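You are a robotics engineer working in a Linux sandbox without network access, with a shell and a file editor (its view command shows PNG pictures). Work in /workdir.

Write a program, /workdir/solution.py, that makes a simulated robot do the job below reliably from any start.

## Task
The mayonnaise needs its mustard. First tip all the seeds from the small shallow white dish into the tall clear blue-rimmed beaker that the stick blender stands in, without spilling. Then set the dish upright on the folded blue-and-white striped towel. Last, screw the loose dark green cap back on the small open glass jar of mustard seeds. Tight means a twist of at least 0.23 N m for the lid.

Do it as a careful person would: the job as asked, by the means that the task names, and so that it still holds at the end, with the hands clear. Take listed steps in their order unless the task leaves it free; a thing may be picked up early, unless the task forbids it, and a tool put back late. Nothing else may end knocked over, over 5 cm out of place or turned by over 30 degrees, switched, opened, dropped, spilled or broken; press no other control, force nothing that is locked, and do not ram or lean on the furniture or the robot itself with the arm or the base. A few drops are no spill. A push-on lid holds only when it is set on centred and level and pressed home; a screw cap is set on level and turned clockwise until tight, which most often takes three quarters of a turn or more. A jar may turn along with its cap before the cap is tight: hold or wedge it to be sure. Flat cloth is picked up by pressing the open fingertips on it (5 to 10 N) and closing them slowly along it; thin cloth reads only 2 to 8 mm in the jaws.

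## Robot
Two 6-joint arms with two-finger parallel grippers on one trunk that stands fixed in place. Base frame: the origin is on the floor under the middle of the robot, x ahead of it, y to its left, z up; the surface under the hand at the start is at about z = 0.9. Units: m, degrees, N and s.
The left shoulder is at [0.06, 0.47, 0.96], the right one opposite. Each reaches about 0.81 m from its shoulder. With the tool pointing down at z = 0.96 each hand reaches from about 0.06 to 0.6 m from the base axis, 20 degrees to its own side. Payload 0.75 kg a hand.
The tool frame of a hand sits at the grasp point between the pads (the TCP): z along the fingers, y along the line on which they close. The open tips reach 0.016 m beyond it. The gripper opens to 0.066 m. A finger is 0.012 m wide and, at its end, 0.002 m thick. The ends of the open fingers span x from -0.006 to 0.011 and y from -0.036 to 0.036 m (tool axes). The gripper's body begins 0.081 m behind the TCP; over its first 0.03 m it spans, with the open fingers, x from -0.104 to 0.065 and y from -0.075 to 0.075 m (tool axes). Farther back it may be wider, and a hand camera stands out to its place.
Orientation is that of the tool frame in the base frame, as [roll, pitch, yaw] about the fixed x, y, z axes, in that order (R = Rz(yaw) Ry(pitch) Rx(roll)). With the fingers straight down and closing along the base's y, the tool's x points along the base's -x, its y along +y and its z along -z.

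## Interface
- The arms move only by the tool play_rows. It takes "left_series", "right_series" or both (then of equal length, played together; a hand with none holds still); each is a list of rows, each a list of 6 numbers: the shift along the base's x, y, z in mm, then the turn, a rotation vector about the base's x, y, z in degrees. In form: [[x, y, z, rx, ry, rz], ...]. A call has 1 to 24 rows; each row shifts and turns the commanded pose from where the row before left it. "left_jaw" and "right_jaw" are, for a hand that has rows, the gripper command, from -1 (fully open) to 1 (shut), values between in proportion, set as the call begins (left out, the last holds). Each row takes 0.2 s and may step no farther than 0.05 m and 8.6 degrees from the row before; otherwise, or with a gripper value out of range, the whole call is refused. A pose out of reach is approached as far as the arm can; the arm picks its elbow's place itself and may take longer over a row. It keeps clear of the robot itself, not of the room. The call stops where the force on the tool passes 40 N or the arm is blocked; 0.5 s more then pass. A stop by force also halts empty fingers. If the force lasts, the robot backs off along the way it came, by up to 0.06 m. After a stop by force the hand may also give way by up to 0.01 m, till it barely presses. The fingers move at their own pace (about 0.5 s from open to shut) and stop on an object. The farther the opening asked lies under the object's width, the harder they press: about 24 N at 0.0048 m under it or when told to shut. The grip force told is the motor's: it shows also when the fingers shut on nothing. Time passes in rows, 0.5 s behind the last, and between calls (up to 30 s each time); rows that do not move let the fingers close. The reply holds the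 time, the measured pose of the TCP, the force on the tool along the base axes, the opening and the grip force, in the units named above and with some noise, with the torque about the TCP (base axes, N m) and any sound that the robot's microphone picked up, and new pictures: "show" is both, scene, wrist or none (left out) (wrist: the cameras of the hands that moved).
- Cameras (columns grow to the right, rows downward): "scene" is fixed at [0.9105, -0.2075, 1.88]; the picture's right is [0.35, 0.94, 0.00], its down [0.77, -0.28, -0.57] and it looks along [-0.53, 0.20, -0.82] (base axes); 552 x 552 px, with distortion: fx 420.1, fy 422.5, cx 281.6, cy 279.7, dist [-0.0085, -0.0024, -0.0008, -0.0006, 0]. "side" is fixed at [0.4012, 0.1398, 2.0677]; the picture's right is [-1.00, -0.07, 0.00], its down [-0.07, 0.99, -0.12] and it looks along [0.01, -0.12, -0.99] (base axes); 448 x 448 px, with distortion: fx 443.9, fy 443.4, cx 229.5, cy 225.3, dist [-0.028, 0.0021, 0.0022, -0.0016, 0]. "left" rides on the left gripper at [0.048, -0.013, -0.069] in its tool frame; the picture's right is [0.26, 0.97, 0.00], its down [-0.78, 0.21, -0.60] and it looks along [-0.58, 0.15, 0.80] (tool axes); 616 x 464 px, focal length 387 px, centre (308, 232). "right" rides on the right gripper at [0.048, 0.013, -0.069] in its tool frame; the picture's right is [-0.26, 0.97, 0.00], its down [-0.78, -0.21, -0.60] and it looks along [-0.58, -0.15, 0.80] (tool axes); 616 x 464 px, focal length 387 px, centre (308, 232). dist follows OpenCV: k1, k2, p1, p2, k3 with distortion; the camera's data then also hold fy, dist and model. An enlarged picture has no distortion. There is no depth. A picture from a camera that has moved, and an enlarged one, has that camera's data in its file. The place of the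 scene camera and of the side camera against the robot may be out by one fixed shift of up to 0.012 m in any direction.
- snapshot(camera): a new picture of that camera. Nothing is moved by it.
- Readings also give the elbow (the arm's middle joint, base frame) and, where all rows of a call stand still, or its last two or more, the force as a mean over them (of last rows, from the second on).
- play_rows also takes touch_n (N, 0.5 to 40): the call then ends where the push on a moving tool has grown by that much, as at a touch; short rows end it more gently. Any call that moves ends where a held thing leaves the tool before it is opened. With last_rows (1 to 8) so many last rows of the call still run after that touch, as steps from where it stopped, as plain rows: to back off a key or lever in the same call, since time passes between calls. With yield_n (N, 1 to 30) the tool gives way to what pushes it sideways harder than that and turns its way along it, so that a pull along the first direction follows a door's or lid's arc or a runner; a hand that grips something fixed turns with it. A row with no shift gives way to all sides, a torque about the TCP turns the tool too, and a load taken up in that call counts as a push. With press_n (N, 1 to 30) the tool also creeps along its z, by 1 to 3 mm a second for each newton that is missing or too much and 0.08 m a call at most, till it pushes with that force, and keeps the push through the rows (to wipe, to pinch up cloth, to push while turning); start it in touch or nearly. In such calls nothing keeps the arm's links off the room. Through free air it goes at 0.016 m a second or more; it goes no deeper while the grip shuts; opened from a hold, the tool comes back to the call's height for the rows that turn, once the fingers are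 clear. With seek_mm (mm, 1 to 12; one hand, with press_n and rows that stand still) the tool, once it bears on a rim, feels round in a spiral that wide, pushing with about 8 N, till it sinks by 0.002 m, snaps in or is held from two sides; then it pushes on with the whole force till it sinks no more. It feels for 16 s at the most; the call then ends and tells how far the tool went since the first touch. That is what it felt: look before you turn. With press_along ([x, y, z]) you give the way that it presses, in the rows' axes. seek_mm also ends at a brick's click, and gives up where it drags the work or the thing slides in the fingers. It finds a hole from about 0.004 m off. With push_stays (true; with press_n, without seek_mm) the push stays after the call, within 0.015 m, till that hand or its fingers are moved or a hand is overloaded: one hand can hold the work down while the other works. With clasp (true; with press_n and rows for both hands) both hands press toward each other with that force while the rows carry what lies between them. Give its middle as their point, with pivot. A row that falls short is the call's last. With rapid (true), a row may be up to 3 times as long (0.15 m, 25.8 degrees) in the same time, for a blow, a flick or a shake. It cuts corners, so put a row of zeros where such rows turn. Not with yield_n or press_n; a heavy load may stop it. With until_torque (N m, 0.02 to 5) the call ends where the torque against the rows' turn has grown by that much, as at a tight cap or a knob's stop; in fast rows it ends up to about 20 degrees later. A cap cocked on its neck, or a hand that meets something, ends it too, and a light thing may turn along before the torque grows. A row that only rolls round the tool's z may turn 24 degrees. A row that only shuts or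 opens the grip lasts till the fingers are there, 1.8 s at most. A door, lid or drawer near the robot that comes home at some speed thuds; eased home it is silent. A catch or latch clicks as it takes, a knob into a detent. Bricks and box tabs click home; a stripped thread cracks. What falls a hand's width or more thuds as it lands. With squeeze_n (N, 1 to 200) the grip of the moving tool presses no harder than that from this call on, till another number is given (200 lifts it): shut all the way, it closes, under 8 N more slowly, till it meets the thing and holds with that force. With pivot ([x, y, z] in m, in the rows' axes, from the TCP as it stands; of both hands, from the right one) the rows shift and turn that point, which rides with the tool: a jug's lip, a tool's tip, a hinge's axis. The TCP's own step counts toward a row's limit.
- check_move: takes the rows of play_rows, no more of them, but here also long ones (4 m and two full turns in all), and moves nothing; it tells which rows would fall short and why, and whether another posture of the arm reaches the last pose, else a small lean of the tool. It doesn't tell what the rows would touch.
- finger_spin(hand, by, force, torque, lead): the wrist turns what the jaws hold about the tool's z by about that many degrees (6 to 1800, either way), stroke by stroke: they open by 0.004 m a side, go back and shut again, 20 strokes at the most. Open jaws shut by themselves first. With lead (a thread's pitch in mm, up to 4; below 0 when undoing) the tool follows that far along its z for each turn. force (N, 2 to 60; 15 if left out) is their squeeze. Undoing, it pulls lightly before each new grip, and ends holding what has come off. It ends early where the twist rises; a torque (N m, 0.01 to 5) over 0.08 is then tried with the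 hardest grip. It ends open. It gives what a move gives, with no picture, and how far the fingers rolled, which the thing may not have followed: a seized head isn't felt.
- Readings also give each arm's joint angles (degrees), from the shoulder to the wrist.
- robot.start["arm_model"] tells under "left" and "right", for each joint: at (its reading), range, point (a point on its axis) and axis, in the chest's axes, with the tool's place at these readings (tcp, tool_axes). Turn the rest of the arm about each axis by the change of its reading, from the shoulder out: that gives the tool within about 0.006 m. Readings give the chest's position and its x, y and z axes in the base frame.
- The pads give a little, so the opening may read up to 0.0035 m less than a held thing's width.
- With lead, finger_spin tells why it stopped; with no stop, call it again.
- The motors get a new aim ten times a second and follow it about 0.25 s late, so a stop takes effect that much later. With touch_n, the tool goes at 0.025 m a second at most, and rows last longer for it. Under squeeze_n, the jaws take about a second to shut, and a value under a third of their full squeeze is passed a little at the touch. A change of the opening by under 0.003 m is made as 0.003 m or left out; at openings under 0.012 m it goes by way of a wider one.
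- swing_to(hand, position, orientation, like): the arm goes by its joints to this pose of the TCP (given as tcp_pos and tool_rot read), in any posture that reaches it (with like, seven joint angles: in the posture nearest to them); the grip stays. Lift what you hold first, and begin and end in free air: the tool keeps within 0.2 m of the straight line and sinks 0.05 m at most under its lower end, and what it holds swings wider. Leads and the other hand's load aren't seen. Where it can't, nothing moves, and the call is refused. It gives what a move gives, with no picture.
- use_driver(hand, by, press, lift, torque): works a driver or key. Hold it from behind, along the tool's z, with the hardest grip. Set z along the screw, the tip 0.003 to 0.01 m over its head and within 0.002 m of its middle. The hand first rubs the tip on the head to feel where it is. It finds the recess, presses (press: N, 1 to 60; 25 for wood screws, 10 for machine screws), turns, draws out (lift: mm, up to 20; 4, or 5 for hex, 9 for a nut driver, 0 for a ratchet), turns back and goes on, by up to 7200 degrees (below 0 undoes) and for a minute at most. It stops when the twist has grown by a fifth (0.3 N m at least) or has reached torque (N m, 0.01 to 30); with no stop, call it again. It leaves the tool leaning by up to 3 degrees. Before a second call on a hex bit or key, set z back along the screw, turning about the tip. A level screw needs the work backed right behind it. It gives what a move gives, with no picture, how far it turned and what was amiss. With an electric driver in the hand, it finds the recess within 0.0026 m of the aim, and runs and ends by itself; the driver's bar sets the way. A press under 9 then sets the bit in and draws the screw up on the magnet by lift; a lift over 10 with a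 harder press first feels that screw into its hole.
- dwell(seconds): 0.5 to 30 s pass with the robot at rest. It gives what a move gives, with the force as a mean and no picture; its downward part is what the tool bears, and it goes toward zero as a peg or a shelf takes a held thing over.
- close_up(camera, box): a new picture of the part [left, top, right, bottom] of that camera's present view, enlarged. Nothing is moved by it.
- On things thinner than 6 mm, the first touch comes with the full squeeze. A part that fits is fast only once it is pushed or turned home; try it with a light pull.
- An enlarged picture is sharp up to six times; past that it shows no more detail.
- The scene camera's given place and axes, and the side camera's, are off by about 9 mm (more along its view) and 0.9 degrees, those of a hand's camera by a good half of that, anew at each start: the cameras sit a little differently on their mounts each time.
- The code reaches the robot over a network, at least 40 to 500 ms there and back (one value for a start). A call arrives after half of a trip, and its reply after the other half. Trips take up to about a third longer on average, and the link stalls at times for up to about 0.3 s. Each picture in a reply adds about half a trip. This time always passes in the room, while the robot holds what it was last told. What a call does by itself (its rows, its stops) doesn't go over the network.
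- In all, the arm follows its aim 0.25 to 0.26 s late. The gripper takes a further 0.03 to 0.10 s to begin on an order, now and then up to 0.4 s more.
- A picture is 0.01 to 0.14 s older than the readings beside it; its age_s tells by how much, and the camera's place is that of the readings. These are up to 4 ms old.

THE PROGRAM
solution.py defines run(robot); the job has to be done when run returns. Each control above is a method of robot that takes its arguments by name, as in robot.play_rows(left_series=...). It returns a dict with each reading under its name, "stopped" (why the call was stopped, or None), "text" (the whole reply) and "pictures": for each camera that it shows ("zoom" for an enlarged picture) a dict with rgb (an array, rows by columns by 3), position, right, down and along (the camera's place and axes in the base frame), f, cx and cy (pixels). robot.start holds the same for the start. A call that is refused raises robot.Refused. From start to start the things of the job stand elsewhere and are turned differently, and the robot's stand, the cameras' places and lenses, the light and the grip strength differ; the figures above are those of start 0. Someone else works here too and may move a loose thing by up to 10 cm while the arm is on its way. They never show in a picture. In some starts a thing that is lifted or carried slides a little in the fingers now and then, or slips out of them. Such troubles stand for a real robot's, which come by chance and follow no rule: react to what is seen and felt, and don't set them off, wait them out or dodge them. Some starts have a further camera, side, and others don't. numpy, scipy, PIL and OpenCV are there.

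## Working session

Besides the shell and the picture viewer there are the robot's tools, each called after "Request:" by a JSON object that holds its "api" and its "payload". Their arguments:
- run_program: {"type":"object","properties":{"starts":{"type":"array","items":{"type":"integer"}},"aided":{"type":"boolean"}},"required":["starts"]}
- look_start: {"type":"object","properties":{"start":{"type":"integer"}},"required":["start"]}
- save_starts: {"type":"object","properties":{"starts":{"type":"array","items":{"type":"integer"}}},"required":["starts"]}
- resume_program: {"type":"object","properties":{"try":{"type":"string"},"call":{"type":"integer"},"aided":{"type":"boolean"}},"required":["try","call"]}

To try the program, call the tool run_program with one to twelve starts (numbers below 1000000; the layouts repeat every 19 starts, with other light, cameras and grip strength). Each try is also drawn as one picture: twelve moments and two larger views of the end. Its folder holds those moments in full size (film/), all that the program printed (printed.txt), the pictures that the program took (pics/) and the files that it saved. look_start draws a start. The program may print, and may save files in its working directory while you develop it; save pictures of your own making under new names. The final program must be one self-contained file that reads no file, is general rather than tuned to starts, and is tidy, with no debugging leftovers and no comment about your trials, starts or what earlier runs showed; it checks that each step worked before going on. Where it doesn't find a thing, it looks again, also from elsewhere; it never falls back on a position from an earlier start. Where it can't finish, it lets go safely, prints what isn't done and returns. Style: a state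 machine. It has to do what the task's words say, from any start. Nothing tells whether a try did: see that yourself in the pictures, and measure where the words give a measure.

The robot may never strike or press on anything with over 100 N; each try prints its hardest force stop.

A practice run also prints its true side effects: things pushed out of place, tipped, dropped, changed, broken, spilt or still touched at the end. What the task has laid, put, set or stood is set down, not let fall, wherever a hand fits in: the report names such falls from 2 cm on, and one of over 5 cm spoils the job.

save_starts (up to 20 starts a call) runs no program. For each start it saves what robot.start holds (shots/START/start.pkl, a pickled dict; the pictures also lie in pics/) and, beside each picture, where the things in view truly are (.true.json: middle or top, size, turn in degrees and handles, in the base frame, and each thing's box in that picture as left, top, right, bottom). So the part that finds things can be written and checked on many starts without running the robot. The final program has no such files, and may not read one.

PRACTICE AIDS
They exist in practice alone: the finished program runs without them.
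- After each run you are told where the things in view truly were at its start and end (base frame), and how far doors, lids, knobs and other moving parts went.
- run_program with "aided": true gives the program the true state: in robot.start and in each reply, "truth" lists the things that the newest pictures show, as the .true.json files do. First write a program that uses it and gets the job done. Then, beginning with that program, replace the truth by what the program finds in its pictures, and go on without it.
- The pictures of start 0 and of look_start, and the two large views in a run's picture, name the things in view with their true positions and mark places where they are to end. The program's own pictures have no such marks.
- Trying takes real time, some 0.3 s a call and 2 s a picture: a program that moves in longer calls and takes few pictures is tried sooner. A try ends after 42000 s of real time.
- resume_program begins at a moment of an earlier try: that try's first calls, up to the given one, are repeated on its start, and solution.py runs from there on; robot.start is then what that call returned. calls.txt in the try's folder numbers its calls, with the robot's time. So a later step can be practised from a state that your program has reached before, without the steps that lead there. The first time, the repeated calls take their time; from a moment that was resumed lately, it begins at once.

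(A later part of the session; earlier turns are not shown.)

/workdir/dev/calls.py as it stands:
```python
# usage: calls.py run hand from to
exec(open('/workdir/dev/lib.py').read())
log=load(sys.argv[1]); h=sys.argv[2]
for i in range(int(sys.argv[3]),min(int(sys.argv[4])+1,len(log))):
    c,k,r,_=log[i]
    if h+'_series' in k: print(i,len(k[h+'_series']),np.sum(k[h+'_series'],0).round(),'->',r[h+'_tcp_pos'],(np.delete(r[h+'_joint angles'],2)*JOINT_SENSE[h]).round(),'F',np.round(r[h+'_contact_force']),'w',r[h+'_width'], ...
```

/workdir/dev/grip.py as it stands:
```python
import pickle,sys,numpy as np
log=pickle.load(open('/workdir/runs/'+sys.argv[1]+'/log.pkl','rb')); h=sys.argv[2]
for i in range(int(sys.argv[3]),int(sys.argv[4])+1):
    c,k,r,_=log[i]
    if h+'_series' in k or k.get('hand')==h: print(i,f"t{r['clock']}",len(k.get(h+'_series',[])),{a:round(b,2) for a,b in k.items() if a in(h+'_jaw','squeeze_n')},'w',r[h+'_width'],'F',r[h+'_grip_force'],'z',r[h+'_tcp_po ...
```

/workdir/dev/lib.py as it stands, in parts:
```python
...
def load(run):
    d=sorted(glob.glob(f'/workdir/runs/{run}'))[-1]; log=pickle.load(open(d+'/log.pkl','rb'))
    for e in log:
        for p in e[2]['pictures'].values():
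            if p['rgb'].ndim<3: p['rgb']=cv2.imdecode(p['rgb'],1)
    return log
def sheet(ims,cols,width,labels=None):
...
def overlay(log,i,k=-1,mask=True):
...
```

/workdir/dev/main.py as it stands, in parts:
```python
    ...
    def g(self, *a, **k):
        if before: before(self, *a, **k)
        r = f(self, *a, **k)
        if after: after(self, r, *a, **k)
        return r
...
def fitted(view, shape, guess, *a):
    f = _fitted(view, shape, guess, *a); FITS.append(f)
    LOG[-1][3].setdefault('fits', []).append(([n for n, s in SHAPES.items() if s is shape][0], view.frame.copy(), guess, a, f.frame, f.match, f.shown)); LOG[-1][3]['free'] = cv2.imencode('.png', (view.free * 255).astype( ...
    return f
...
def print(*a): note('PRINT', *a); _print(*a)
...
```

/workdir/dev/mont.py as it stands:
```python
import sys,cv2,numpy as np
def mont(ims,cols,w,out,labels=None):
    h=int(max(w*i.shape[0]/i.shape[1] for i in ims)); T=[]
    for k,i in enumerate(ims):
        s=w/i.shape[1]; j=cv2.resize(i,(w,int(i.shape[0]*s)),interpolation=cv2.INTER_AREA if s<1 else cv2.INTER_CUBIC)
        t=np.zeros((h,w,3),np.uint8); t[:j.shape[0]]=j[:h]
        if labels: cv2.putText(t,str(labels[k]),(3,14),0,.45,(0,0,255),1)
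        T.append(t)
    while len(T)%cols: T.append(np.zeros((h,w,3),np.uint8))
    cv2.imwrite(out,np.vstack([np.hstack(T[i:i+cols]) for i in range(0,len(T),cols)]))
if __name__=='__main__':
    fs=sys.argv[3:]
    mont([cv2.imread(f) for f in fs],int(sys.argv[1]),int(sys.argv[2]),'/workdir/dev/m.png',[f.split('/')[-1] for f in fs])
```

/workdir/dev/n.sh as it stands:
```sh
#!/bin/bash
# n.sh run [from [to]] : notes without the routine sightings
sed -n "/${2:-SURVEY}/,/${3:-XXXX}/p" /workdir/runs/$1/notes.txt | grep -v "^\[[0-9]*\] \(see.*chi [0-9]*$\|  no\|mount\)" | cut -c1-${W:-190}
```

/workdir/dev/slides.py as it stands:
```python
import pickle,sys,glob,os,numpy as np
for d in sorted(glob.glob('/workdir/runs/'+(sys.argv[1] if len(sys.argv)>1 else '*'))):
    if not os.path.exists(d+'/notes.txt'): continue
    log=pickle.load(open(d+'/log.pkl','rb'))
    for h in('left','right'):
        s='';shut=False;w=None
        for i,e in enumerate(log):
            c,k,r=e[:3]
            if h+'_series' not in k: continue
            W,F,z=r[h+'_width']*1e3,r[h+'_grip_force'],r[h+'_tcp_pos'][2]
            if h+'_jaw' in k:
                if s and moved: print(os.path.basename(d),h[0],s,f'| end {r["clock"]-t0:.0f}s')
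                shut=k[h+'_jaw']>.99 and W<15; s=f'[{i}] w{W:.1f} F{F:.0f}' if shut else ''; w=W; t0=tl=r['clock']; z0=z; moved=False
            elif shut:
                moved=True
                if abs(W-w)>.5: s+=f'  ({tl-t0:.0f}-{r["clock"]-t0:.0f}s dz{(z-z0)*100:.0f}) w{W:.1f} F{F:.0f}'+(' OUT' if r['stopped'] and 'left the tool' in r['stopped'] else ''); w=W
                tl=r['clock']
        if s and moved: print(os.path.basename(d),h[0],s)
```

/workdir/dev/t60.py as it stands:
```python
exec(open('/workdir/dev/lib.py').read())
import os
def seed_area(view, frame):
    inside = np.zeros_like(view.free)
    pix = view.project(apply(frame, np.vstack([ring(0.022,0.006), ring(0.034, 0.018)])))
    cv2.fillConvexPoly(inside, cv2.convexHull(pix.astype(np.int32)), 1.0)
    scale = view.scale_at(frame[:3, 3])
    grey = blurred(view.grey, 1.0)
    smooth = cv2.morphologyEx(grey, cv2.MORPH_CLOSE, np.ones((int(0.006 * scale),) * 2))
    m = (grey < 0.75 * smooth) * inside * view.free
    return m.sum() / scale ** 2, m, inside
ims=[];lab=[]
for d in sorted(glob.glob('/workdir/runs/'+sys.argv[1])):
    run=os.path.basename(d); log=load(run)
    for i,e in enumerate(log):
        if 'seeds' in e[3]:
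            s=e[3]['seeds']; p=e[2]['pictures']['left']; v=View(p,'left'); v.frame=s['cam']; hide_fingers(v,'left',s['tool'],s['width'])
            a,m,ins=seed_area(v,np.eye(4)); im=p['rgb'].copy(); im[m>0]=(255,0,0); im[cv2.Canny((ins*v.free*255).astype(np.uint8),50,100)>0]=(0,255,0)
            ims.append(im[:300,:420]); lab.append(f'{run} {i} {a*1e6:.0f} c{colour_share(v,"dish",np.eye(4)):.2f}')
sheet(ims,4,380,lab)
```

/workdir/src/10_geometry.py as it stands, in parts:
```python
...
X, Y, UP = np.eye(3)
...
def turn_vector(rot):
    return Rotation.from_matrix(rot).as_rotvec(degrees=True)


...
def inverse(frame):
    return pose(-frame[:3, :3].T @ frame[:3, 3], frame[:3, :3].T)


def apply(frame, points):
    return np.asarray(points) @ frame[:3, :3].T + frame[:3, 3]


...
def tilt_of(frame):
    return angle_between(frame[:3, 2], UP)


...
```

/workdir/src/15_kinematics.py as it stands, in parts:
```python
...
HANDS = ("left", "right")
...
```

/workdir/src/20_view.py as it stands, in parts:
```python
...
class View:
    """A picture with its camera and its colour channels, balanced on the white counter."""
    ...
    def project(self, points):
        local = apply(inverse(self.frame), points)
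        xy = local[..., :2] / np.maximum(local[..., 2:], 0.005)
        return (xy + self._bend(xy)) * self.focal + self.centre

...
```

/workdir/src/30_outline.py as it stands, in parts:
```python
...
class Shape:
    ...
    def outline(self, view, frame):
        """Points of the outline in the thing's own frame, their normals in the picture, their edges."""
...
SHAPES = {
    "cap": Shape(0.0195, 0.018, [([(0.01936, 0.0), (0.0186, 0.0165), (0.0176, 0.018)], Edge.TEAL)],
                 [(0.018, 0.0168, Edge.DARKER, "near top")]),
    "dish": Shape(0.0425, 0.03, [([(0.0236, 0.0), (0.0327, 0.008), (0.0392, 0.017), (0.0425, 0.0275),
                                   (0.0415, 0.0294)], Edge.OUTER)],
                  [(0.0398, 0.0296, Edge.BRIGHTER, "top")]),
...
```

Request:
{"api": "run_program", "payload": {"starts": [6,11,14,15,16,17,18,8], "aided": true}}

```text
start 6: the program ran to its end; ended at 407 s after 250 calls; force stops 0; side effects: none; picture: runs/018_start6/film.png
truly, at the start (base frame, m): dish of mustard seeds middle [0.449, 0.107, 0.915], turned 160.0 degrees; blending beaker middle [0.643, 0.278, 0.977], turned -90.0 degrees; folded tea towel middle [0.393, -0.179, 0.908], turned -15.0 degrees; mustard seed jar middle [0.337, 0.205, 0.95], turned 151.0 degrees; lid middle [0.42, 0.25, 0.909], turned -90.0 degrees; blender turbo key middle [0.695, 0.296, 1.203], slid to -0.0 (shut 0.0, open 0.002); blender shaft middle [0.67, 0.287, 1.0], turned -70.0 degrees; blender on key middle [0.701, 0.298, 1.227], slid to -0.0 (shut 0.0, open 0.002); stick blender middle [0.719, 0.304, 1.171], turned -70.0 degrees; pestle middle [0.63, -0.62, 0.919], turned -10.0 degrees
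truly, at the end (base frame, m): dish of mustard seeds middle [0.382, -0.174, 0.932], turned 178.0 degrees; blending beaker middle [0.643, 0.278, 0.977], turned -90.0 degrees; folded tea towel middle [0.394, -0.178, 0.908], turned -15.0 degrees; mustard seed jar middle [0.336, 0.206, 0.95], turned 147.0 degrees; lid middle [0.336, 0.206, 0.995], turned 84.0 degrees; blender turbo key middle [0.695, 0.296, 1.203], slid to -0.0 (shut 0.0, open 0.002); blender shaft middle [0.67, 0.287, 1.0], turned -70.0 degrees; blender on key middle [0.701, 0.298, 1.227], slid to -0.0 (shut 0.0, open 0.002); stick blender middle [0.719, 0.304, 1.171], turned -70.0 degrees; pestle middle [0.63, -0.62, 0.919], turned -10.0 degrees
truly, parts that move: blender turbo key slides from 0 (shut) to 2 (open) mm: -0 at the start, -0 to -0 on the way, -0 at the end; blender on key slides from 0 (shut) to 2 (open) mm: -0 at the start, -0 to -0 on the way, -0 at the end; speed dial turns from 0 (shut) to 160 (open) degrees: 0 at the start, 0 to 0 on the way, 0 at the end; socket switch turns from -9 (shut) to 9 (open) degrees: 9 at the start, 9 to 9 on the way, 9 at the end
The cap is tightened with 0.39 N m after 265 degrees.
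Not done: tipping all the seeds into the beaker.
Done: setting the dish on the towel.
Done: screwing the cap tight.

start 11: the program ran to its end; ended at 370 s after 221 calls; force stops 0; side effects: none; picture: runs/018_start11/film.png
truly, at the start (base frame, m): dish of mustard seeds middle [0.48, 0.1, 0.915], turned 5.0 degrees; blending beaker middle [0.643, 0.278, 0.977], turned -90.0 degrees; folded tea towel middle [0.466, -0.151, 0.908], turned 6.0 degrees; mustard seed jar middle [0.342, 0.075, 0.95], turned -120.0 degrees; lid middle [0.42, 0.25, 0.909], turned -90.0 degrees; top drawer middle [0.479, 0.365, 0.78], slid to 0.0 (shut 0.0, open 0.475); blender turbo key middle [0.695, 0.296, 1.203], slid to -0.0 (shut 0.0, open 0.002); blender shaft middle [0.67, 0.287, 1.0], turned -70.0 degrees; pestle middle [0.63, -0.62, 0.919], turned -10.0 degrees; blender on key middle [0.701, 0.298, 1.227], slid to -0.0 (shut 0.0, open 0.002); stick blender middle [0.719, 0.304, 1.171], turned -70.0 degrees
truly, at the end (base frame, m): dish of mustard seeds middle [0.465, -0.144, 0.932], turned -15.0 degrees; blending beaker middle [0.643, 0.278, 0.977], turned -90.0 degrees; folded tea towel middle [0.466, -0.151, 0.908], turned 6.0 degrees; mustard seed jar middle [0.341, 0.073, 0.95], turned -123.0 degrees; lid middle [0.341, 0.073, 0.995], turned 87.0 degrees; blender turbo key middle [0.695, 0.296, 1.203], slid to -0.0 (shut 0.0, open 0.002); blender on key middle [0.701, 0.298, 1.227], slid to -0.0 (shut 0.0, open 0.002); top drawer middle [0.479, 0.365, 0.78], slid to 0.0 (shut 0.0, open 0.475); blender shaft middle [0.67, 0.287, 1.0], turned -70.0 degrees; stick blender middle [0.719, 0.304, 1.171], turned -70.0 degrees
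truly, parts that move: top drawer slides from 0 (shut) to 475 (open) mm: 0 at the start, 0 to 0 on the way, 0 at the end; blender turbo key slides from 0 (shut) to 2 (open) mm: -0 at the start, -0 to -0 on the way, -0 at the end; blender on key slides from 0 (shut) to 2 (open) mm: -0 at the start, -0 to -0 on the way, -0 at the end; speed dial turns from 0 (shut) to 160 (open) degrees: 0 at the start, 0 to 0 on the way, 0 at the end; socket switch turns from -9 (shut) to 9 (open) degrees: 9 at the start, 9 to 9 on the way, 9 at the end; second drawer slides from 0 (shut) to 475 (open) mm: 0 at the start, 0 to 0 on the way, 0 at the end; double base unit drawer slides from 0 (shut) to 475 (open) mm: 0 at the start, 0 to 0 on the way, 0 at the end; third drawer slides from 0 (shut) to 475 (open) mm: 0 at the start, 0 to 0 on the way, 0 at the end
The cap is tightened with 0.36 N m after 265 degrees.
Done: tipping all the seeds into the beaker.
Done: setting the dish on the towel.
Done: screwing the cap tight.

start 14: the program ran to its end; ended at 470 s after 285 calls; force stops 0; side effects: none; picture: runs/018_start14/film.png
truly, at the start (base frame, m): dish of mustard seeds middle [0.499, 0.083, 0.915], turned 133.0 degrees; blending beaker middle [0.643, 0.228, 0.977], turned -90.0 degrees; folded tea towel middle [0.411, -0.206, 0.908], turned -94.0 degrees; mustard seed jar middle [0.355, 0.121, 0.95], turned -142.0 degrees; lid middle [0.42, 0.2, 0.909], turned -90.0 degrees; double base unit drawer middle [0.478, -0.337, 0.778], slid to 0.0 (shut 0.0, open 0.475); top drawer middle [0.479, 0.315, 0.78], slid to 0.0 (shut 0.0, open 0.475)
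truly, at the end (base frame, m): dish of mustard seeds middle [0.409, -0.204, 0.932], turned 143.0 degrees; blending beaker middle [0.643, 0.228, 0.977], turned -90.0 degrees; folded tea towel middle [0.411, -0.206, 0.908], turned -94.0 degrees; mustard seed jar middle [0.356, 0.123, 0.95], turned -140.0 degrees; lid middle [0.356, 0.123, 0.995], turned 111.0 degrees; double base unit drawer middle [0.478, -0.337, 0.778], slid to 0.0 (shut 0.0, open 0.475); top drawer middle [0.479, 0.315, 0.78], slid to 0.0 (shut 0.0, open 0.475)
truly, parts that move: double base unit drawer slides from 0 (shut) to 475 (open) mm: 0 at the start, 0 to 0 on the way, 0 at the end; top drawer slides from 0 (shut) to 475 (open) mm: 0 at the start, 0 to 0 on the way, 0 at the end; blender turbo key slides from 0 (shut) to 2 (open) mm: -0 at the start, -0 to -0 on the way, -0 at the end; blender on key slides from 0 (shut) to 2 (open) mm: -0 at the start, -0 to -0 on the way, -0 at the end; speed dial turns from 0 (shut) to 160 (open) degrees: 0 at the start, 0 to 0 on the way, 0 at the end; socket switch turns from -9 (shut) to 9 (open) degrees: 9 at the start, 9 to 9 on the way, 9 at the end; second drawer slides from 0 (shut) to 475 (open) mm: 0 at the start, 0 to 0 on the way, 0 at the end; third drawer slides from 0 (shut) to 475 (open) mm: 0 at the start, 0 to 0 on the way, 0 at the end
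SIGHT_NECK: the jar's neck doesn't show clearly
SIGHT_NECK: the jar's neck doesn't show clearly
The cap is tightened with 0.36 N m after 261 degrees.
Done: tipping all the seeds into the beaker.
Done: setting the dish on the towel.
Done: screwing the cap tight.

start 15: the program ran to its end; ended at 327 s after 190 calls; force stops 0; side effects: none; picture: runs/018_start15/film.png
truly, at the start (base frame, m): dish of mustard seeds middle [0.452, 0.158, 0.915], turned -171.0 degrees; blending beaker middle [0.643, 0.278, 0.977], turned -90.0 degrees; folded tea towel middle [0.341, -0.114, 0.908], turned -62.0 degrees; mustard seed jar middle [0.357, 0.16, 0.95], turned 128.0 degrees; lid middle [0.42, 0.25, 0.909], turned -90.0 degrees; top drawer middle [0.479, 0.365, 0.78], slid to 0.0 (shut 0.0, open 0.475); blender turbo key middle [0.695, 0.296, 1.203], slid to -0.0 (shut 0.0, open 0.002); blender shaft middle [0.67, 0.287, 1.0], turned -70.0 degrees; blender on key middle [0.701, 0.298, 1.227], slid to -0.0 (shut 0.0, open 0.002); stick blender middle [0.719, 0.304, 1.171], turned -70.0 degrees; pestle middle [0.63, -0.62, 0.919], turned -10.0 degrees
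truly, at the end (base frame, m): dish of mustard seeds middle [0.342, -0.118, 0.932], turned -175.0 degrees; blending beaker middle [0.643, 0.278, 0.977], turned -90.0 degrees; folded tea towel middle [0.341, -0.114, 0.908], turned -62.0 degrees; mustard seed jar middle [0.356, 0.157, 0.95], turned 121.0 degrees; lid middle [0.356, 0.157, 0.995], turned 101.0 degrees; top drawer middle [0.479, 0.365, 0.78], slid to 0.0 (shut 0.0, open 0.475); blender turbo key middle [0.695, 0.296, 1.203], slid to -0.0 (shut 0.0, open 0.002); blender shaft middle [0.67, 0.287, 1.0], turned -70.0 degrees; blender on key middle [0.701, 0.298, 1.227], slid to -0.0 (shut 0.0, open 0.002); stick blender middle [0.719, 0.304, 1.171], turned -70.0 degrees; pestle middle [0.63, -0.62, 0.919], turned -10.0 degrees
truly, parts that move: top drawer slides from 0 (shut) to 475 (open) mm: 0 at the start, 0 to 0 on the way, 0 at the end; blender turbo key slides from 0 (shut) to 2 (open) mm: -0 at the start, -0 to -0 on the way, -0 at the end; blender on key slides from 0 (shut) to 2 (open) mm: -0 at the start, -0 to -0 on the way, -0 at the end; speed dial turns from 0 (shut) to 160 (open) degrees: 0 at the start, 0 to 0 on the way, 0 at the end; socket switch turns from -9 (shut) to 9 (open) degrees: 9 at the start, 9 to 9 on the way, 9 at the end; second drawer slides from 0 (shut) to 475 (open) mm: 0 at the start, 0 to 0 on the way, 0 at the end; double base unit drawer slides from 0 (shut) to 475 (open) mm: 0 at the start, 0 to 0 on the way, 0 at the end
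The cap is tightened with 0.41 N m after 275 degrees.
Done: tipping all the seeds into the beaker.
Done: setting the dish on the towel.
Done: screwing the cap tight.

start 16: the program ran to its end; ended at 831 s after 547 calls; force stops 0; side effects: none; picture: runs/018_start16/film.png
truly, at the start (base frame, m): dish of mustard seeds middle [0.5, 0.07, 0.915], turned -90.0 degrees; blending beaker middle [0.643, 0.228, 0.977], turned -90.0 degrees; folded tea towel middle [0.333, -0.101, 0.908], turned 21.0 degrees; mustard seed jar middle [0.318, 0.101, 0.95], turned 132.0 degrees; lid middle [0.42, 0.2, 0.909], turned -90.0 degrees; double base unit drawer middle [0.478, -0.337, 0.778], slid to 0.0 (shut 0.0, open 0.475); top drawer middle [0.479, 0.315, 0.78], slid to 0.0 (shut 0.0, open 0.475)
truly, at the end (base frame, m): dish of mustard seeds middle [0.335, -0.105, 0.932], turned -57.0 degrees; blending beaker middle [0.643, 0.228, 0.977], turned -90.0 degrees; folded tea towel middle [0.339, -0.107, 0.908], turned 22.0 degrees; mustard seed jar middle [0.323, 0.104, 0.95], turned 131.0 degrees; lid middle [0.323, 0.104, 0.995], turned -155.0 degrees; double base unit drawer middle [0.478, -0.337, 0.778], slid to 0.0 (shut 0.0, open 0.475)
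truly, parts that move: double base unit drawer slides from 0 (shut) to 475 (open) mm: 0 at the start, 0 to 0 on the way, 0 at the end; top drawer slides from 0 (shut) to 475 (open) mm: 0 at the start, 0 to 0 on the way, 0 at the end; blender turbo key slides from 0 (shut) to 2 (open) mm: -0 at the start, -0 to -0 on the way, -0 at the end; blender on key slides from 0 (shut) to 2 (open) mm: -0 at the start, -0 to -0 on the way, -0 at the end; speed dial turns from 0 (shut) to 160 (open) degrees: 0 at the start, 0 to 0 on the way, 0 at the end; socket switch turns from -9 (shut) to 9 (open) degrees: 9 at the start, 9 to 9 on the way, 9 at the end; second drawer slides from 0 (shut) to 475 (open) mm: 0 at the start, 0 to 0 on the way, 0 at the end; third drawer slides from 0 (shut) to 475 (open) mm: 0 at the start, 0 to 0 on the way, 0 at the end
CARRY_DISH: the dish isn't in the left hand
PINCH_DISH: the dish is nowhere to be seen
PINCH_DISH: the dish is nowhere to be seen
PINCH_DISH: the dish is nowhere to be seen
PINCH_DISH: the dish is nowhere to be seen
SET_DISH: the left arm didn't get there: stopped in row 5 (left hand): the held thing left the tool; the commanded pose is now the measured one
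The cap is tightened with 0.38 N m after 261 degrees.
Done: tipping all the seeds into the beaker.
Done: setting the dish on the towel.
Done: screwing the cap tight.

start 17: the program ran to its end; ended at 336 s after 200 calls; force stops 0; side effects: none; picture: runs/018_start17/film.png
truly, at the start (base frame, m): dish of mustard seeds middle [0.43, 0.161, 0.915], turned 15.0 degrees; blending beaker middle [0.643, 0.278, 0.977], turned -90.0 degrees; folded tea towel middle [0.349, -0.068, 0.908], turned -135.0 degrees; mustard seed jar middle [0.293, 0.157, 0.95], turned 101.0 degrees; lid middle [0.42, 0.25, 0.909], turned -90.0 degrees; top drawer middle [0.479, 0.365, 0.78], slid to 0.0 (shut 0.0, open 0.475); blender turbo key middle [0.695, 0.296, 1.203], slid to -0.0 (shut 0.0, open 0.002); blender shaft middle [0.67, 0.287, 1.0], turned -70.0 degrees; blender on key middle [0.701, 0.298, 1.227], slid to -0.0 (shut 0.0, open 0.002); pestle middle [0.63, -0.62, 0.919], turned -10.0 degrees; stick blender middle [0.719, 0.304, 1.171], turned -70.0 degrees
truly, at the end (base frame, m): dish of mustard seeds middle [0.348, -0.07, 0.932], turned 47.0 degrees; blending beaker middle [0.643, 0.278, 0.977], turned -90.0 degrees; folded tea towel middle [0.349, -0.068, 0.908], turned -134.0 degrees; mustard seed jar middle [0.291, 0.158, 0.95], turned 102.0 degrees; lid middle [0.291, 0.158, 0.995], turned 61.0 degrees; blender turbo key middle [0.695, 0.296, 1.203], slid to -0.0 (shut 0.0, open 0.002); top drawer middle [0.479, 0.365, 0.78], slid to 0.0 (shut 0.0, open 0.475); blender on key middle [0.701, 0.298, 1.227], slid to -0.0 (shut 0.0, open 0.002); blender shaft middle [0.67, 0.287, 1.0], turned -70.0 degrees; stick blender middle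 [0.719, 0.304, 1.171], turned -70.0 degrees; pestle middle [0.63, -0.62, 0.919], turned -10.0 degrees
truly, parts that move: top drawer slides from 0 (shut) to 475 (open) mm: 0 at the start, 0 to 0 on the way, 0 at the end; blender turbo key slides from 0 (shut) to 2 (open) mm: -0 at the start, -0 to -0 on the way, -0 at the end; blender on key slides from 0 (shut) to 2 (open) mm: -0 at the start, -0 to -0 on the way, -0 at the end; speed dial turns from 0 (shut) to 160 (open) degrees: 0 at the start, 0 to 0 on the way, 0 at the end; socket switch turns from -9 (shut) to 9 (open) degrees: 9 at the start, 9 to 9 on the way, 9 at the end; double base unit drawer slides from 0 (shut) to 475 (open) mm: 0 at the start, 0 to 0 on the way, 0 at the end
The cap is tightened with 0.36 N m after 260 degrees.
Done: tipping all the seeds into the beaker.
Done: setting the dish on the towel.
Done: screwing the cap tight.

start 18: the program ran to its end; ended at 391 s after 220 calls; force stops 0; side effects: none; picture: runs/018_start18/film.png
truly, at the start (base frame, m): dish of mustard seeds middle [0.464, 0.104, 0.915], turned 76.0 degrees; blending beaker middle [0.643, 0.278, 0.977], turned -90.0 degrees; folded tea towel middle [0.365, -0.128, 0.908], turned 20.0 degrees; mustard seed jar middle [0.368, 0.138, 0.95], turned 143.0 degrees; lid middle [0.42, 0.25, 0.909], turned -90.0 degrees; top drawer middle [0.479, 0.365, 0.78], slid to 0.0 (shut 0.0, open 0.475); blender turbo key middle [0.695, 0.296, 1.203], slid to -0.0 (shut 0.0, open 0.002); blender shaft middle [0.67, 0.287, 1.0], turned -70.0 degrees; pestle middle [0.63, -0.62, 0.919], turned -10.0 degrees; blender on key middle [0.701, 0.298, 1.227], slid to -0.0 (shut 0.0, open 0.002); stick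 blender middle [0.719, 0.304, 1.171], turned -70.0 degrees
truly, at the end (base frame, m): dish of mustard seeds middle [0.358, -0.131, 0.932], turned 104.0 degrees; blending beaker middle [0.643, 0.278, 0.977], turned -90.0 degrees; folded tea towel middle [0.365, -0.128, 0.908], turned 20.0 degrees; mustard seed jar middle [0.364, 0.141, 0.95], turned 143.0 degrees; lid middle [0.364, 0.141, 0.995], turned 97.0 degrees; blender turbo key middle [0.695, 0.296, 1.203], slid to -0.0 (shut 0.0, open 0.002); blender on key middle [0.701, 0.298, 1.227], slid to -0.0 (shut 0.0, open 0.002); top drawer middle [0.479, 0.365, 0.78], slid to 0.0 (shut 0.0, open 0.475); blender shaft middle [0.67, 0.287, 1.0], turned -70.0 degrees; stick blender middle [0.719, 0.304, 1.171], turned -70.0 degrees; pestle middle [0.63, -0.62, 0.919], turned -10.0 degrees
truly, parts that move: top drawer slides from 0 (shut) to 475 (open) mm: 0 at the start, 0 to 0 on the way, 0 at the end; blender turbo key slides from 0 (shut) to 2 (open) mm: -0 at the start, -0 to -0 on the way, -0 at the end; blender on key slides from 0 (shut) to 2 (open) mm: -0 at the start, -0 to -0 on the way, -0 at the end; speed dial turns from 0 (shut) to 160 (open) degrees: 0 at the start, 0 to 0 on the way, 0 at the end; socket switch turns from -9 (shut) to 9 (open) degrees: 9 at the start, 9 to 9 on the way, 9 at the end; second drawer slides from 0 (shut) to 475 (open) mm: 0 at the start, 0 to 0 on the way, 0 at the end; double base unit drawer slides from 0 (shut) to 475 (open) mm: 0 at the start, 0 to 0 on the way, 0 at the end; third drawer slides from 0 (shut) to 475 (open) mm: 0 at the start, 0 to 0 on the way, 0 at the end
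The cap is tightened with 0.39 N m after 258 degrees.
Done: tipping all the seeds into the beaker.
Done: setting the dish on the towel.
Done: screwing the cap tight.

start 8: the program ran to its end; ended at 560 s after 272 calls; force stops 0; side effects: none; picture: runs/018_start8/film.png
truly, at the start (base frame, m): dish of mustard seeds middle [0.493, 0.084, 0.915], turned 0.0 degrees; blending beaker middle [0.643, 0.228, 0.977], turned -90.0 degrees; folded tea towel middle [0.375, -0.107, 0.908], turned 155.0 degrees; mustard seed jar middle [0.337, 0.128, 0.95], turned 21.0 degrees; lid middle [0.42, 0.2, 0.909], turned -90.0 degrees
truly, at the end (base frame, m): dish of mustard seeds middle [0.38, -0.111, 0.932], turned -5.0 degrees; blending beaker middle [0.643, 0.228, 0.977], turned -90.0 degrees; folded tea towel middle [0.376, -0.109, 0.908], turned 155.0 degrees; mustard seed jar middle [0.341, 0.122, 0.95], turned 12.0 degrees; lid middle [0.341, 0.122, 0.995], turned -147.0 degrees
truly, parts that move: blender turbo key slides from 0 (shut) to 2 (open) mm: -0 at the start, -0 to -0 on the way, -0 at the end; blender on key slides from 0 (shut) to 2 (open) mm: -0 at the start, -0 to -0 on the way, -0 at the end; speed dial turns from 0 (shut) to 160 (open) degrees: 0 at the start, 0 to 0 on the way, 0 at the end; socket switch turns from -9 (shut) to 9 (open) degrees: 9 at the start, 9 to 9 on the way, 9 at the end
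UNSCREW_CAP: the cap doesn't show on the jar
The cap is tightened with 0.38 N m after 288 degrees.
Done: tipping all the seeds into the beaker.
Done: setting the dish on the towel.
Done: screwing the cap tight.
```

```bash
cd /workdir && python dev/slides.py '018*'; python dev/t60.py '018*' 2>&1 | tail; grep -h "seeds left" runs/018*/notes.txt | tr '\n' ' '; echo; W=150 dev/n.sh 018_start16 PINCH_DISH CHECK_DISH | head -50
```

```text
018_start11 l [46] w8.4 F33 | end 47s
018_start11 r [86] w8.4 F33 | end 14s
018_start14 l [41] w7.8 F23 | end 43s
018_start14 r [79] w8.2 F23 | end 15s
018_start15 l [44] w9.4 F28 | end 43s
018_start16 l [42] w9.7 F22  (0-2s dz2) w8.9 F22  (2-9s dz19) w15.9 F22 | end 12s
018_start16 l [302] w8.6 F22  (36-42s dz22) w2.7 F22  (59-64s dz6) w1.9 F22  (73-75s dz2) w0.0 F16 OUT | end 79s
018_start16 l [374] w7.8 F22 | end 16s
018_start17 l [40] w8.5 F33 | end 46s
018_start18 l [49] w9.9 F33  (12-19s dz23) w9.1 F33 | end 51s
018_start6 l [42] w7.3 F33 | end 90s
018_start6 r [111] w7.8 F33 | end 15s
018_start8 l [42] w9.4 F23  (2-10s dz19) w7.7 F24  (33-39s dz6) w6.6 F23  (45-47s dz2) w2.9 F23 | end 49s
[63] seeds left 0.000 [59] seeds left 0.000 [59] seeds left 0.000 [318] seeds left 1.405 [332] seeds left 0.799 [58] seeds left 0.000 [68] seeds left 0.000 [58] seeds left 1.406 [73] seeds left 1.406 [88] seeds left 1.406 [58] seeds left 0.000 
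[28] ===== PINCH_DISH t 29.100
[44] held dish m0.80 s0.64 w8.9 F22 depth 12.7 [0.503 0.069 0.927] tilt 4 | [0.499, 0.072, 0.93] yaw -88 tilt 6
[44] ===== CARRY_DISH t 59.800
[47] PRINT CARRY_DISH: the dish isn't in the left hand
[47] ===== RECOVER t 66.500
[49] SOUND heard: thud
[51] ===== PINCH_DISH t 73.500
[105] PRINT PINCH_DISH: the dish is nowhere to be seen
[105] ===== RECOVER t 126.300
[109] ===== PINCH_DISH t 133.400
[162] PRINT PINCH_DISH: the dish is nowhere to be seen
[162] ===== RECOVER t 184.600
[166] ===== PINCH_DISH t 191.800
[219] PRINT PINCH_DISH: the dish is nowhere to be seen
[219] ===== RECOVER t 243.700
[223] ===== PINCH_DISH t 250.800
[276] PRINT PINCH_DISH: the dish is nowhere to be seen
[276] ===== RECOVER t 302.700
[280] ===== PINCH_DISH t 309.700
[304] held dish m0.80 s0.59 w8.6 F22 depth 14.5 [0.521 0.175 0.941] tilt 2 | [0.518, 0.176, 0.941] yaw -48 tilt 1
[304] ===== CARRY_DISH t 349.800
[308] held dish m0.62 s0.59 w8.6 F22 depth 14.7 [0.559 0.197 1.101] tilt 1 | [0.556, 0.199, 1.102] yaw -18 tilt 2
[311] ===== POUR t 356.600
[317] held dish m0.75 s0.55 w8.4 F22 depth 14.8 [0.559 0.192 1.097] tilt 1 | [0.556, 0.195, 1.098] yaw -18 tilt 2
[318] seeds left 1.405
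[318] ===== CARRY_DISH t 379.900
[322] held dish m0.77 s0.56 w8.4 F22 depth 14.8 [0.56  0.197 1.096] tilt 1 | [0.557, 0.2, 1.097] yaw -18 tilt 2
[325] ===== POUR t 383.800
[331] held dish m0.73 s0.60 w2.4 F23 depth 9.6 [0.557 0.194 1.085] tilt 4 | [0.555, 0.196, 1.083] yaw -11 tilt 6
[332] seeds left 0.799
[332] ===== SET_DISH t 406.400
[336] NOT held dish m0.34 s0.60 w1.9 F22 depth 9.6 [ 0.335 -0.105  0.971] tilt 0 | [0.333, -0.108, 0.958] yaw -53 tilt 5
[342] STOPPED play_rows stopped in row 5 (left hand): the held thing left the tool; the commanded pose is now the measured one
[342] PRINT SET_DISH: the left arm didn't get there: stopped in row 5 (left hand): the held thing left the tool; the commanded pose is now the measure
[342] ===== RECOVER t 422.900
[347] ===== PINCH_DISH t 432.300
[376] held dish m0.90 s0.60 w7.8 F22 depth 15.1 [ 0.339 -0.116  0.959] tilt 0 | [0.337, -0.117, 0.959] yaw -58 tilt 1
[376] ===== SET_DISH t 488.100
[379] held dish m0.93 s0.60 w7.8 F22 depth 15.1 [ 0.337 -0.105  0.971] tilt 0 | [0.335, -0.105, 0.971] yaw -57 tilt 1
[387] ===== CHECK_DISH t 503.900
```

View /workdir/dev/m.png

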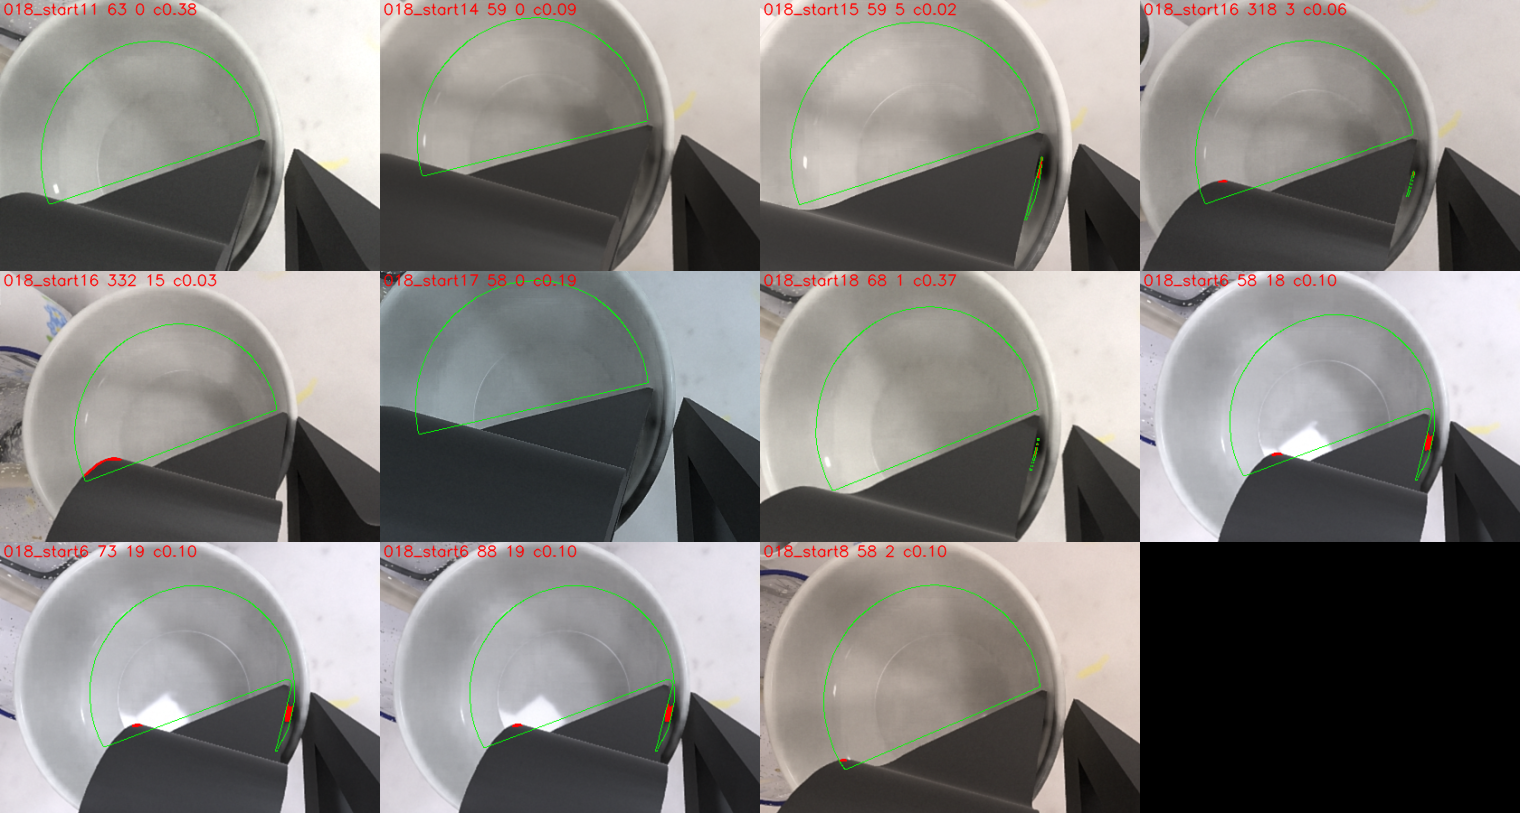

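```bash
cd /workdir && python dev/grip.py 018_start16 left 38 52; python dev/calls.py 018_start16 left 43 50;  ls runs/018_start16/film; python - <<'E' 2>&1 | tail -20
exec(open('/workdir/dev/lib.py').read())
log=load('018_start16')
idx=[i for i in range(44,62) if log[i][2]['pictures']]
for i in idx[:7]:
    t=log[i][2].get('truth'); t=t if isinstance(t,list) else (t.get('things') or [x for v in t.values() for x in (v['things'] if isinstance(v, dict) else v)])
    print(i,log[i][1],[(x['centre'],x.get('tilt')) for x in t if x['name'].startswith('dish')])
k=[idx[0],idx[2],idx[3],idx[4],len(log)-2,len(log)-1]
sheet([overlay(log,i,mask=False) for i in k],3,500,k)
E
```

```text
38 t48.8 5 {} w 0.024 F 0.1 z 0.9217 
39 t50.8 5 {} w 0.024 F 0.1 z 0.9202 
40 t53.3 6 {'squeeze_n': 2, 'left_jaw': 1.0} w 0.0108 F 3.2 z 0.9204 
41 t55.7 6 {'squeeze_n': 200, 'left_jaw': 0.61} w 0.0127 F 0.1 z 0.9206 
42 t57.6 6 {'left_jaw': 1.0} w 0.0097 F 22.3 z 0.9209 
43 t59.8 7 {} w 0.0089 F 22.1 z 0.9394 
47 t66.5 21 {} w 0.0159 F 22.0 z 1.1114 
48 t68.0 4 {} w 0.0159 F 21.6 z 1.1115 
49 t70.0 6 {'squeeze_n': 200, 'left_jaw': -0.09} w 0.0359 F 0.0 z 1.1118 
52 t75.5 6 {'left_jaw': -1.0} w 0.0659 F 0.1 z 1.1125 
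43 7 [ 0.  0. 39. -0. -1. -0.] -> [0.4661, 0.0968, 0.9394] [-31.  33.  72. -37.  67. -72.] F [  1.  -1. -10.] w 0.0089 
47 21 [ 42. 103. 164.  -1.  -4.  46.] -> [0.5154, 0.1931, 1.1114] [ -27.   13.   70.  -14.   65. -123.] F [ 23. -11.   9.] w 0.0159 
48 4 [0. 0. 0. 0. 0. 0.] -> [0.5152, 0.1933, 1.1115] [ -27.   13.   70.  -14.   65. -123.] F [ 19. -10.   6.] w 0.0159 
49 6 [ 1. -2. -5.  0.  1. -0.] -> [0.5153, 0.1942, 1.1118] [ -27.   13.   70.  -14.   65. -123.] F [ 7. -3.  0.] w 0.0359 
00_0s.png
01_58s.png
02_106s.png
03_171s.png
04_264s.png
05_315s.png
06_406s.png
07_489s.png
08_582s.png
09_681s.png
10_802s.png
11_831s.png
44 {'camera': 'left'} [([0.499, 0.072, 0.93], 6)]
45 {'camera': 'scene'} [([0.5, 0.072, 0.93], 6)]
46 {'camera': 'scene', 'box': [369, 199, 485, 315]} [([0.5, 0.072, 0.931], 6)]
54 {'camera': 'left'} [([0.515, 0.177, 0.915], 0)]
55 {'camera': 'scene'} [([0.515, 0.177, 0.915], 0)]
56 {'camera': 'scene', 'box': [333, 247, 431, 345]} [([0.515, 0.177, 0.915], 0)]
57 {'camera': 'scene', 'box': [303, 255, 403, 355]} [([0.515, 0.177, 0.915], 0)]
```

View /workdir/dev/m.png

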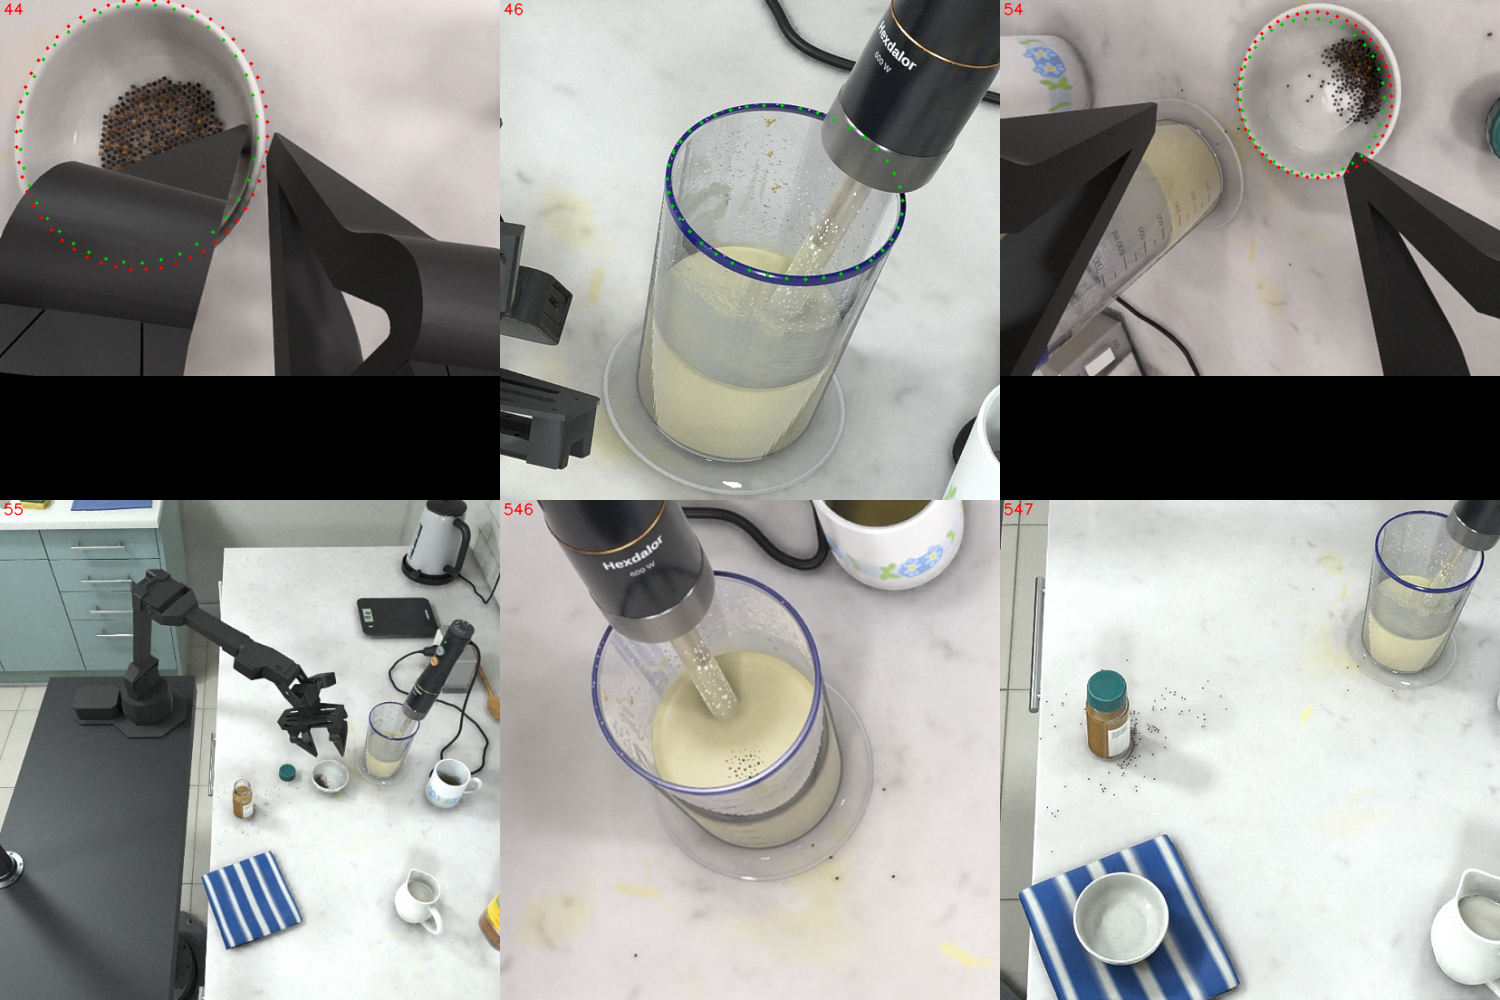

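```bash
cd /workdir && cat > dev/t61.py <<'E'
exec(open('/workdir/dev/lib.py').read())
import os
D=[]
for d in sorted(glob.glob('/workdir/runs/01[678]*')+glob.glob('/workdir/runs/019*')+glob.glob('/workdir/runs/02*')):
    run=os.path.basename(d); log=load(run); last=None; W={}
    for i,e in enumerate(log):
        for h in HANDS: W[h]=e[2].get(h+'_width',W.get(h))
        for f in e[3].get('fits',[]):
            if f[0]=='dish' and len(f[3])==2 and np.ndim(f[3][0])==2:
                c=e[1]['camera']; p=dict(e[2]['pictures'][c]); t=e[2].get('truth')
                if t: t=t if isinstance(t,list) else (t.get('things') or [x for v in t.values() for x in (v['things'] if isinstance(v, dict) else v)])
                T=[x for x in t or [] if x['name'].startswith('dish')]
                D.append(dict(run=run,i=i,cam=c,pic=p,fit=f,free=e[3]['free'],w=W[c],T=T[0] if T else None))
pickle.dump(D,open('/workdir/dev/helds.pkl','wb')); print(len(D))
E
python dev/t61.py; cat > dev/t62.py <<'E'
exec(open('/workdir/dev/lib.py').read())
D=pickle.load(open('/workdir/dev/helds.pkl','rb'))
def vw(d):
    v=View(d['pic'],d['cam']); v.frame=d['fit'][1]; v.free=cv2.imdecode(d['free'],0).astype(np.float32)/255; v.rgb=d['pic']['rgb']; return v
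def ov(v,fr):
    im=v.rgb.copy(); pts,_,ed=SHAPES['dish'].outline(v,fr)
    for u,ee in zip(v.project(apply(fr,pts))[::2],ed[::2]): cv2.circle(im,tuple(np.clip(u,-999,9999).astype(int).tolist()),2,(255,0,0) if ee<2 else (0,200,0),-1)
    return im
def rel(d,fr):
    pinch=d['fit'][3][0]; taken=d['fit'][2]; m=inverse(pinch)@fr@inverse(taken)@pinch
    return np.r_[m[:3,3]*1e3,turn_vector(m[:3,:3])].round(0)
if sys.argv[0].endswith('t62.py'):
  ims=[];lab=[];seen=set()
  for d in D:
    if not d['run'].startswith('018'): continue
    key=(d['run'],d['cam'],round(d['w']*1e3))
    if key in seen: continue
    seen.add(key); v=vw(d); f=d['fit']; g=fitted(v,SHAPES['dish'],f[4],.01,8.)
    print(d['run'],d['i'],d['cam'][0],f"w{d['w']*1e3:.1f} m{f[5]:.2f}",rel(d,f[4]),f'| m{g.match:.2f}',rel(d,g.frame),f"tilt {tilt_of(f[4]):.0f} {tilt_of(g.frame):.0f} true {d['T']['tilt']}",((apply(f[4],.015*UP)-d['T']['centre'])*1e3).round(),((apply(g.frame,.015*UP)-d['T']['centre'])*1e3).round())
    if f[5]<.8: ims.append(ov(v,f[4])[:340,:440] if d['cam']=='left' else ov(v,f[4])[:340,-440:]); lab.append(f"{d['run']} {d['i']}")
  sheet(ims[:8],4,380,lab)
E
python dev/t62.py 2>&1 | tail -40
```

```text
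119
018_start11 48 l w8.2 m0.94 [-3.  0.  1.  1.  0. -2.] | m0.94 [-2.  0.  1.  0.  0. -3.] tilt 1 2 true 3 [ 2.  4. -3.] [ 2.  4. -2.]
018_start11 88 r w8.2 m0.93 [-1. -0.  1. -1.  2.  1.] | m0.89 [-2. -0. -1.  0.  1. -1.] tilt 2 1 true 1 [ 0. -5.  1.] [ 1. -5.  2.]
018_start14 43 l w7.8 m0.88 [-3. -2.  2.  1.  2. -1.] | m0.91 [-6. -3.  8.  2. -2.  4.] tilt 2 4 true 1 [-4. -1. -0.] [-2. -4. -4.]
018_start14 81 r w8.2 m0.92 [-3.  0. -0. -3.  1.  2.] | m0.91 [-6.  2. 10. -7. -1. -1.] tilt 2 6 true 1 [ 1. -1.  1.] [-0.  4. -4.]
018_start15 46 l w9.1 m0.93 [-3. -1.  1.  2.  1. -1.] | m0.93 [-5. -2.  6.  2. -1.  3.] tilt 2 3 true 2 [ 2. -1. -3.] [ 3. -4. -7.]
018_start16 44 l w8.9 m0.80 [-2. -0.  2. -2.  3. -2.] | m0.87 [-2. -1.  4. -2.  2. -2.] tilt 4 4 true 6 [ 4. -3. -2.] [ 5. -5. -4.]
018_start16 317 l w8.4 m0.75 [-1. -2. -0.  1.  1.  0.] | m0.87 [-2. -3.  0.  2. -0.  1.] tilt 1 2 true 2 [ 3. -3. -1.] [ 4. -3. -1.]
018_start16 331 l w2.4 m0.73 [-4. -0.  4.  0.  1. -2.] | m0.81 [-4. -2.  4. -3. -2. -2.] tilt 4 7 true 6 [ 2. -1.  2.] [ 4. -2.  1.]
018_start17 42 l w8.5 m0.94 [-3. -1.  2.  1.  1. -0.] | m0.92 [-5. -2. 10.  3. -3.  3.] tilt 1 4 true 2 [-4. -3. -1.] [-3. -6. -5.]
018_start18 51 l w9.6 m0.90 [-3. -1.  1.  0.  1. -2.] | m0.87 [-4. -2.  5.  0. -1.  1.] tilt 2 2 true 4 [-1.  3. -1.] [ 0.  1. -3.]
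018_start18 67 l w9.1 m0.77 [-3. -1.  3. -1.  2. -1.] | m0.78 [ 2. -3. -7. -7.  6. -7.] tilt 2 12 true 6 [ 2.  5. -5.] [-0.  5.  1.]
018_start6 44 l w7.3 m0.33 [-5. -1.  7. -3.  2. -2.] | m0.88 [-3. -4.  1.  4.  2.  3.] tilt 3 5 true 3 [-11.  -3. -12.] [-9. -3. -1.]
018_start6 113 r w7.8 m0.91 [ 0.  0. -0. -0. -0. -0.] | m0.95 [-4. -0.  7. -4. -2. -6.] tilt 0 7 true 3 [ 6. -0. -1.] [ 4.  2. -4.]
018_start8 44 l w9.0 m0.87 [-3. -0.  3. -1.  3. -2.] | m0.87 [-3. -0.  3.  0.  4. -2.] tilt 4 5 true 5 [ 0.  1. -2.] [ 0.  1. -1.]
018_start8 48 l w7.7 m0.85 [-3. -1.  3. -0.  1. -1.] | m0.82 [-5. -2.  9.  1. -2.  2.] tilt 2 6 true 1 [-0.  3. -0.] [ 4.  2. -4.]
018_start8 61 l w6.6 m0.83 [-2. -1.  2.  1.  4. -0.] | m0.91 [-2. -1.  7.  4.  7. -1.] tilt 2 7 true 3 [-0.  2.  2.] [ 0.  1. -0.]
```

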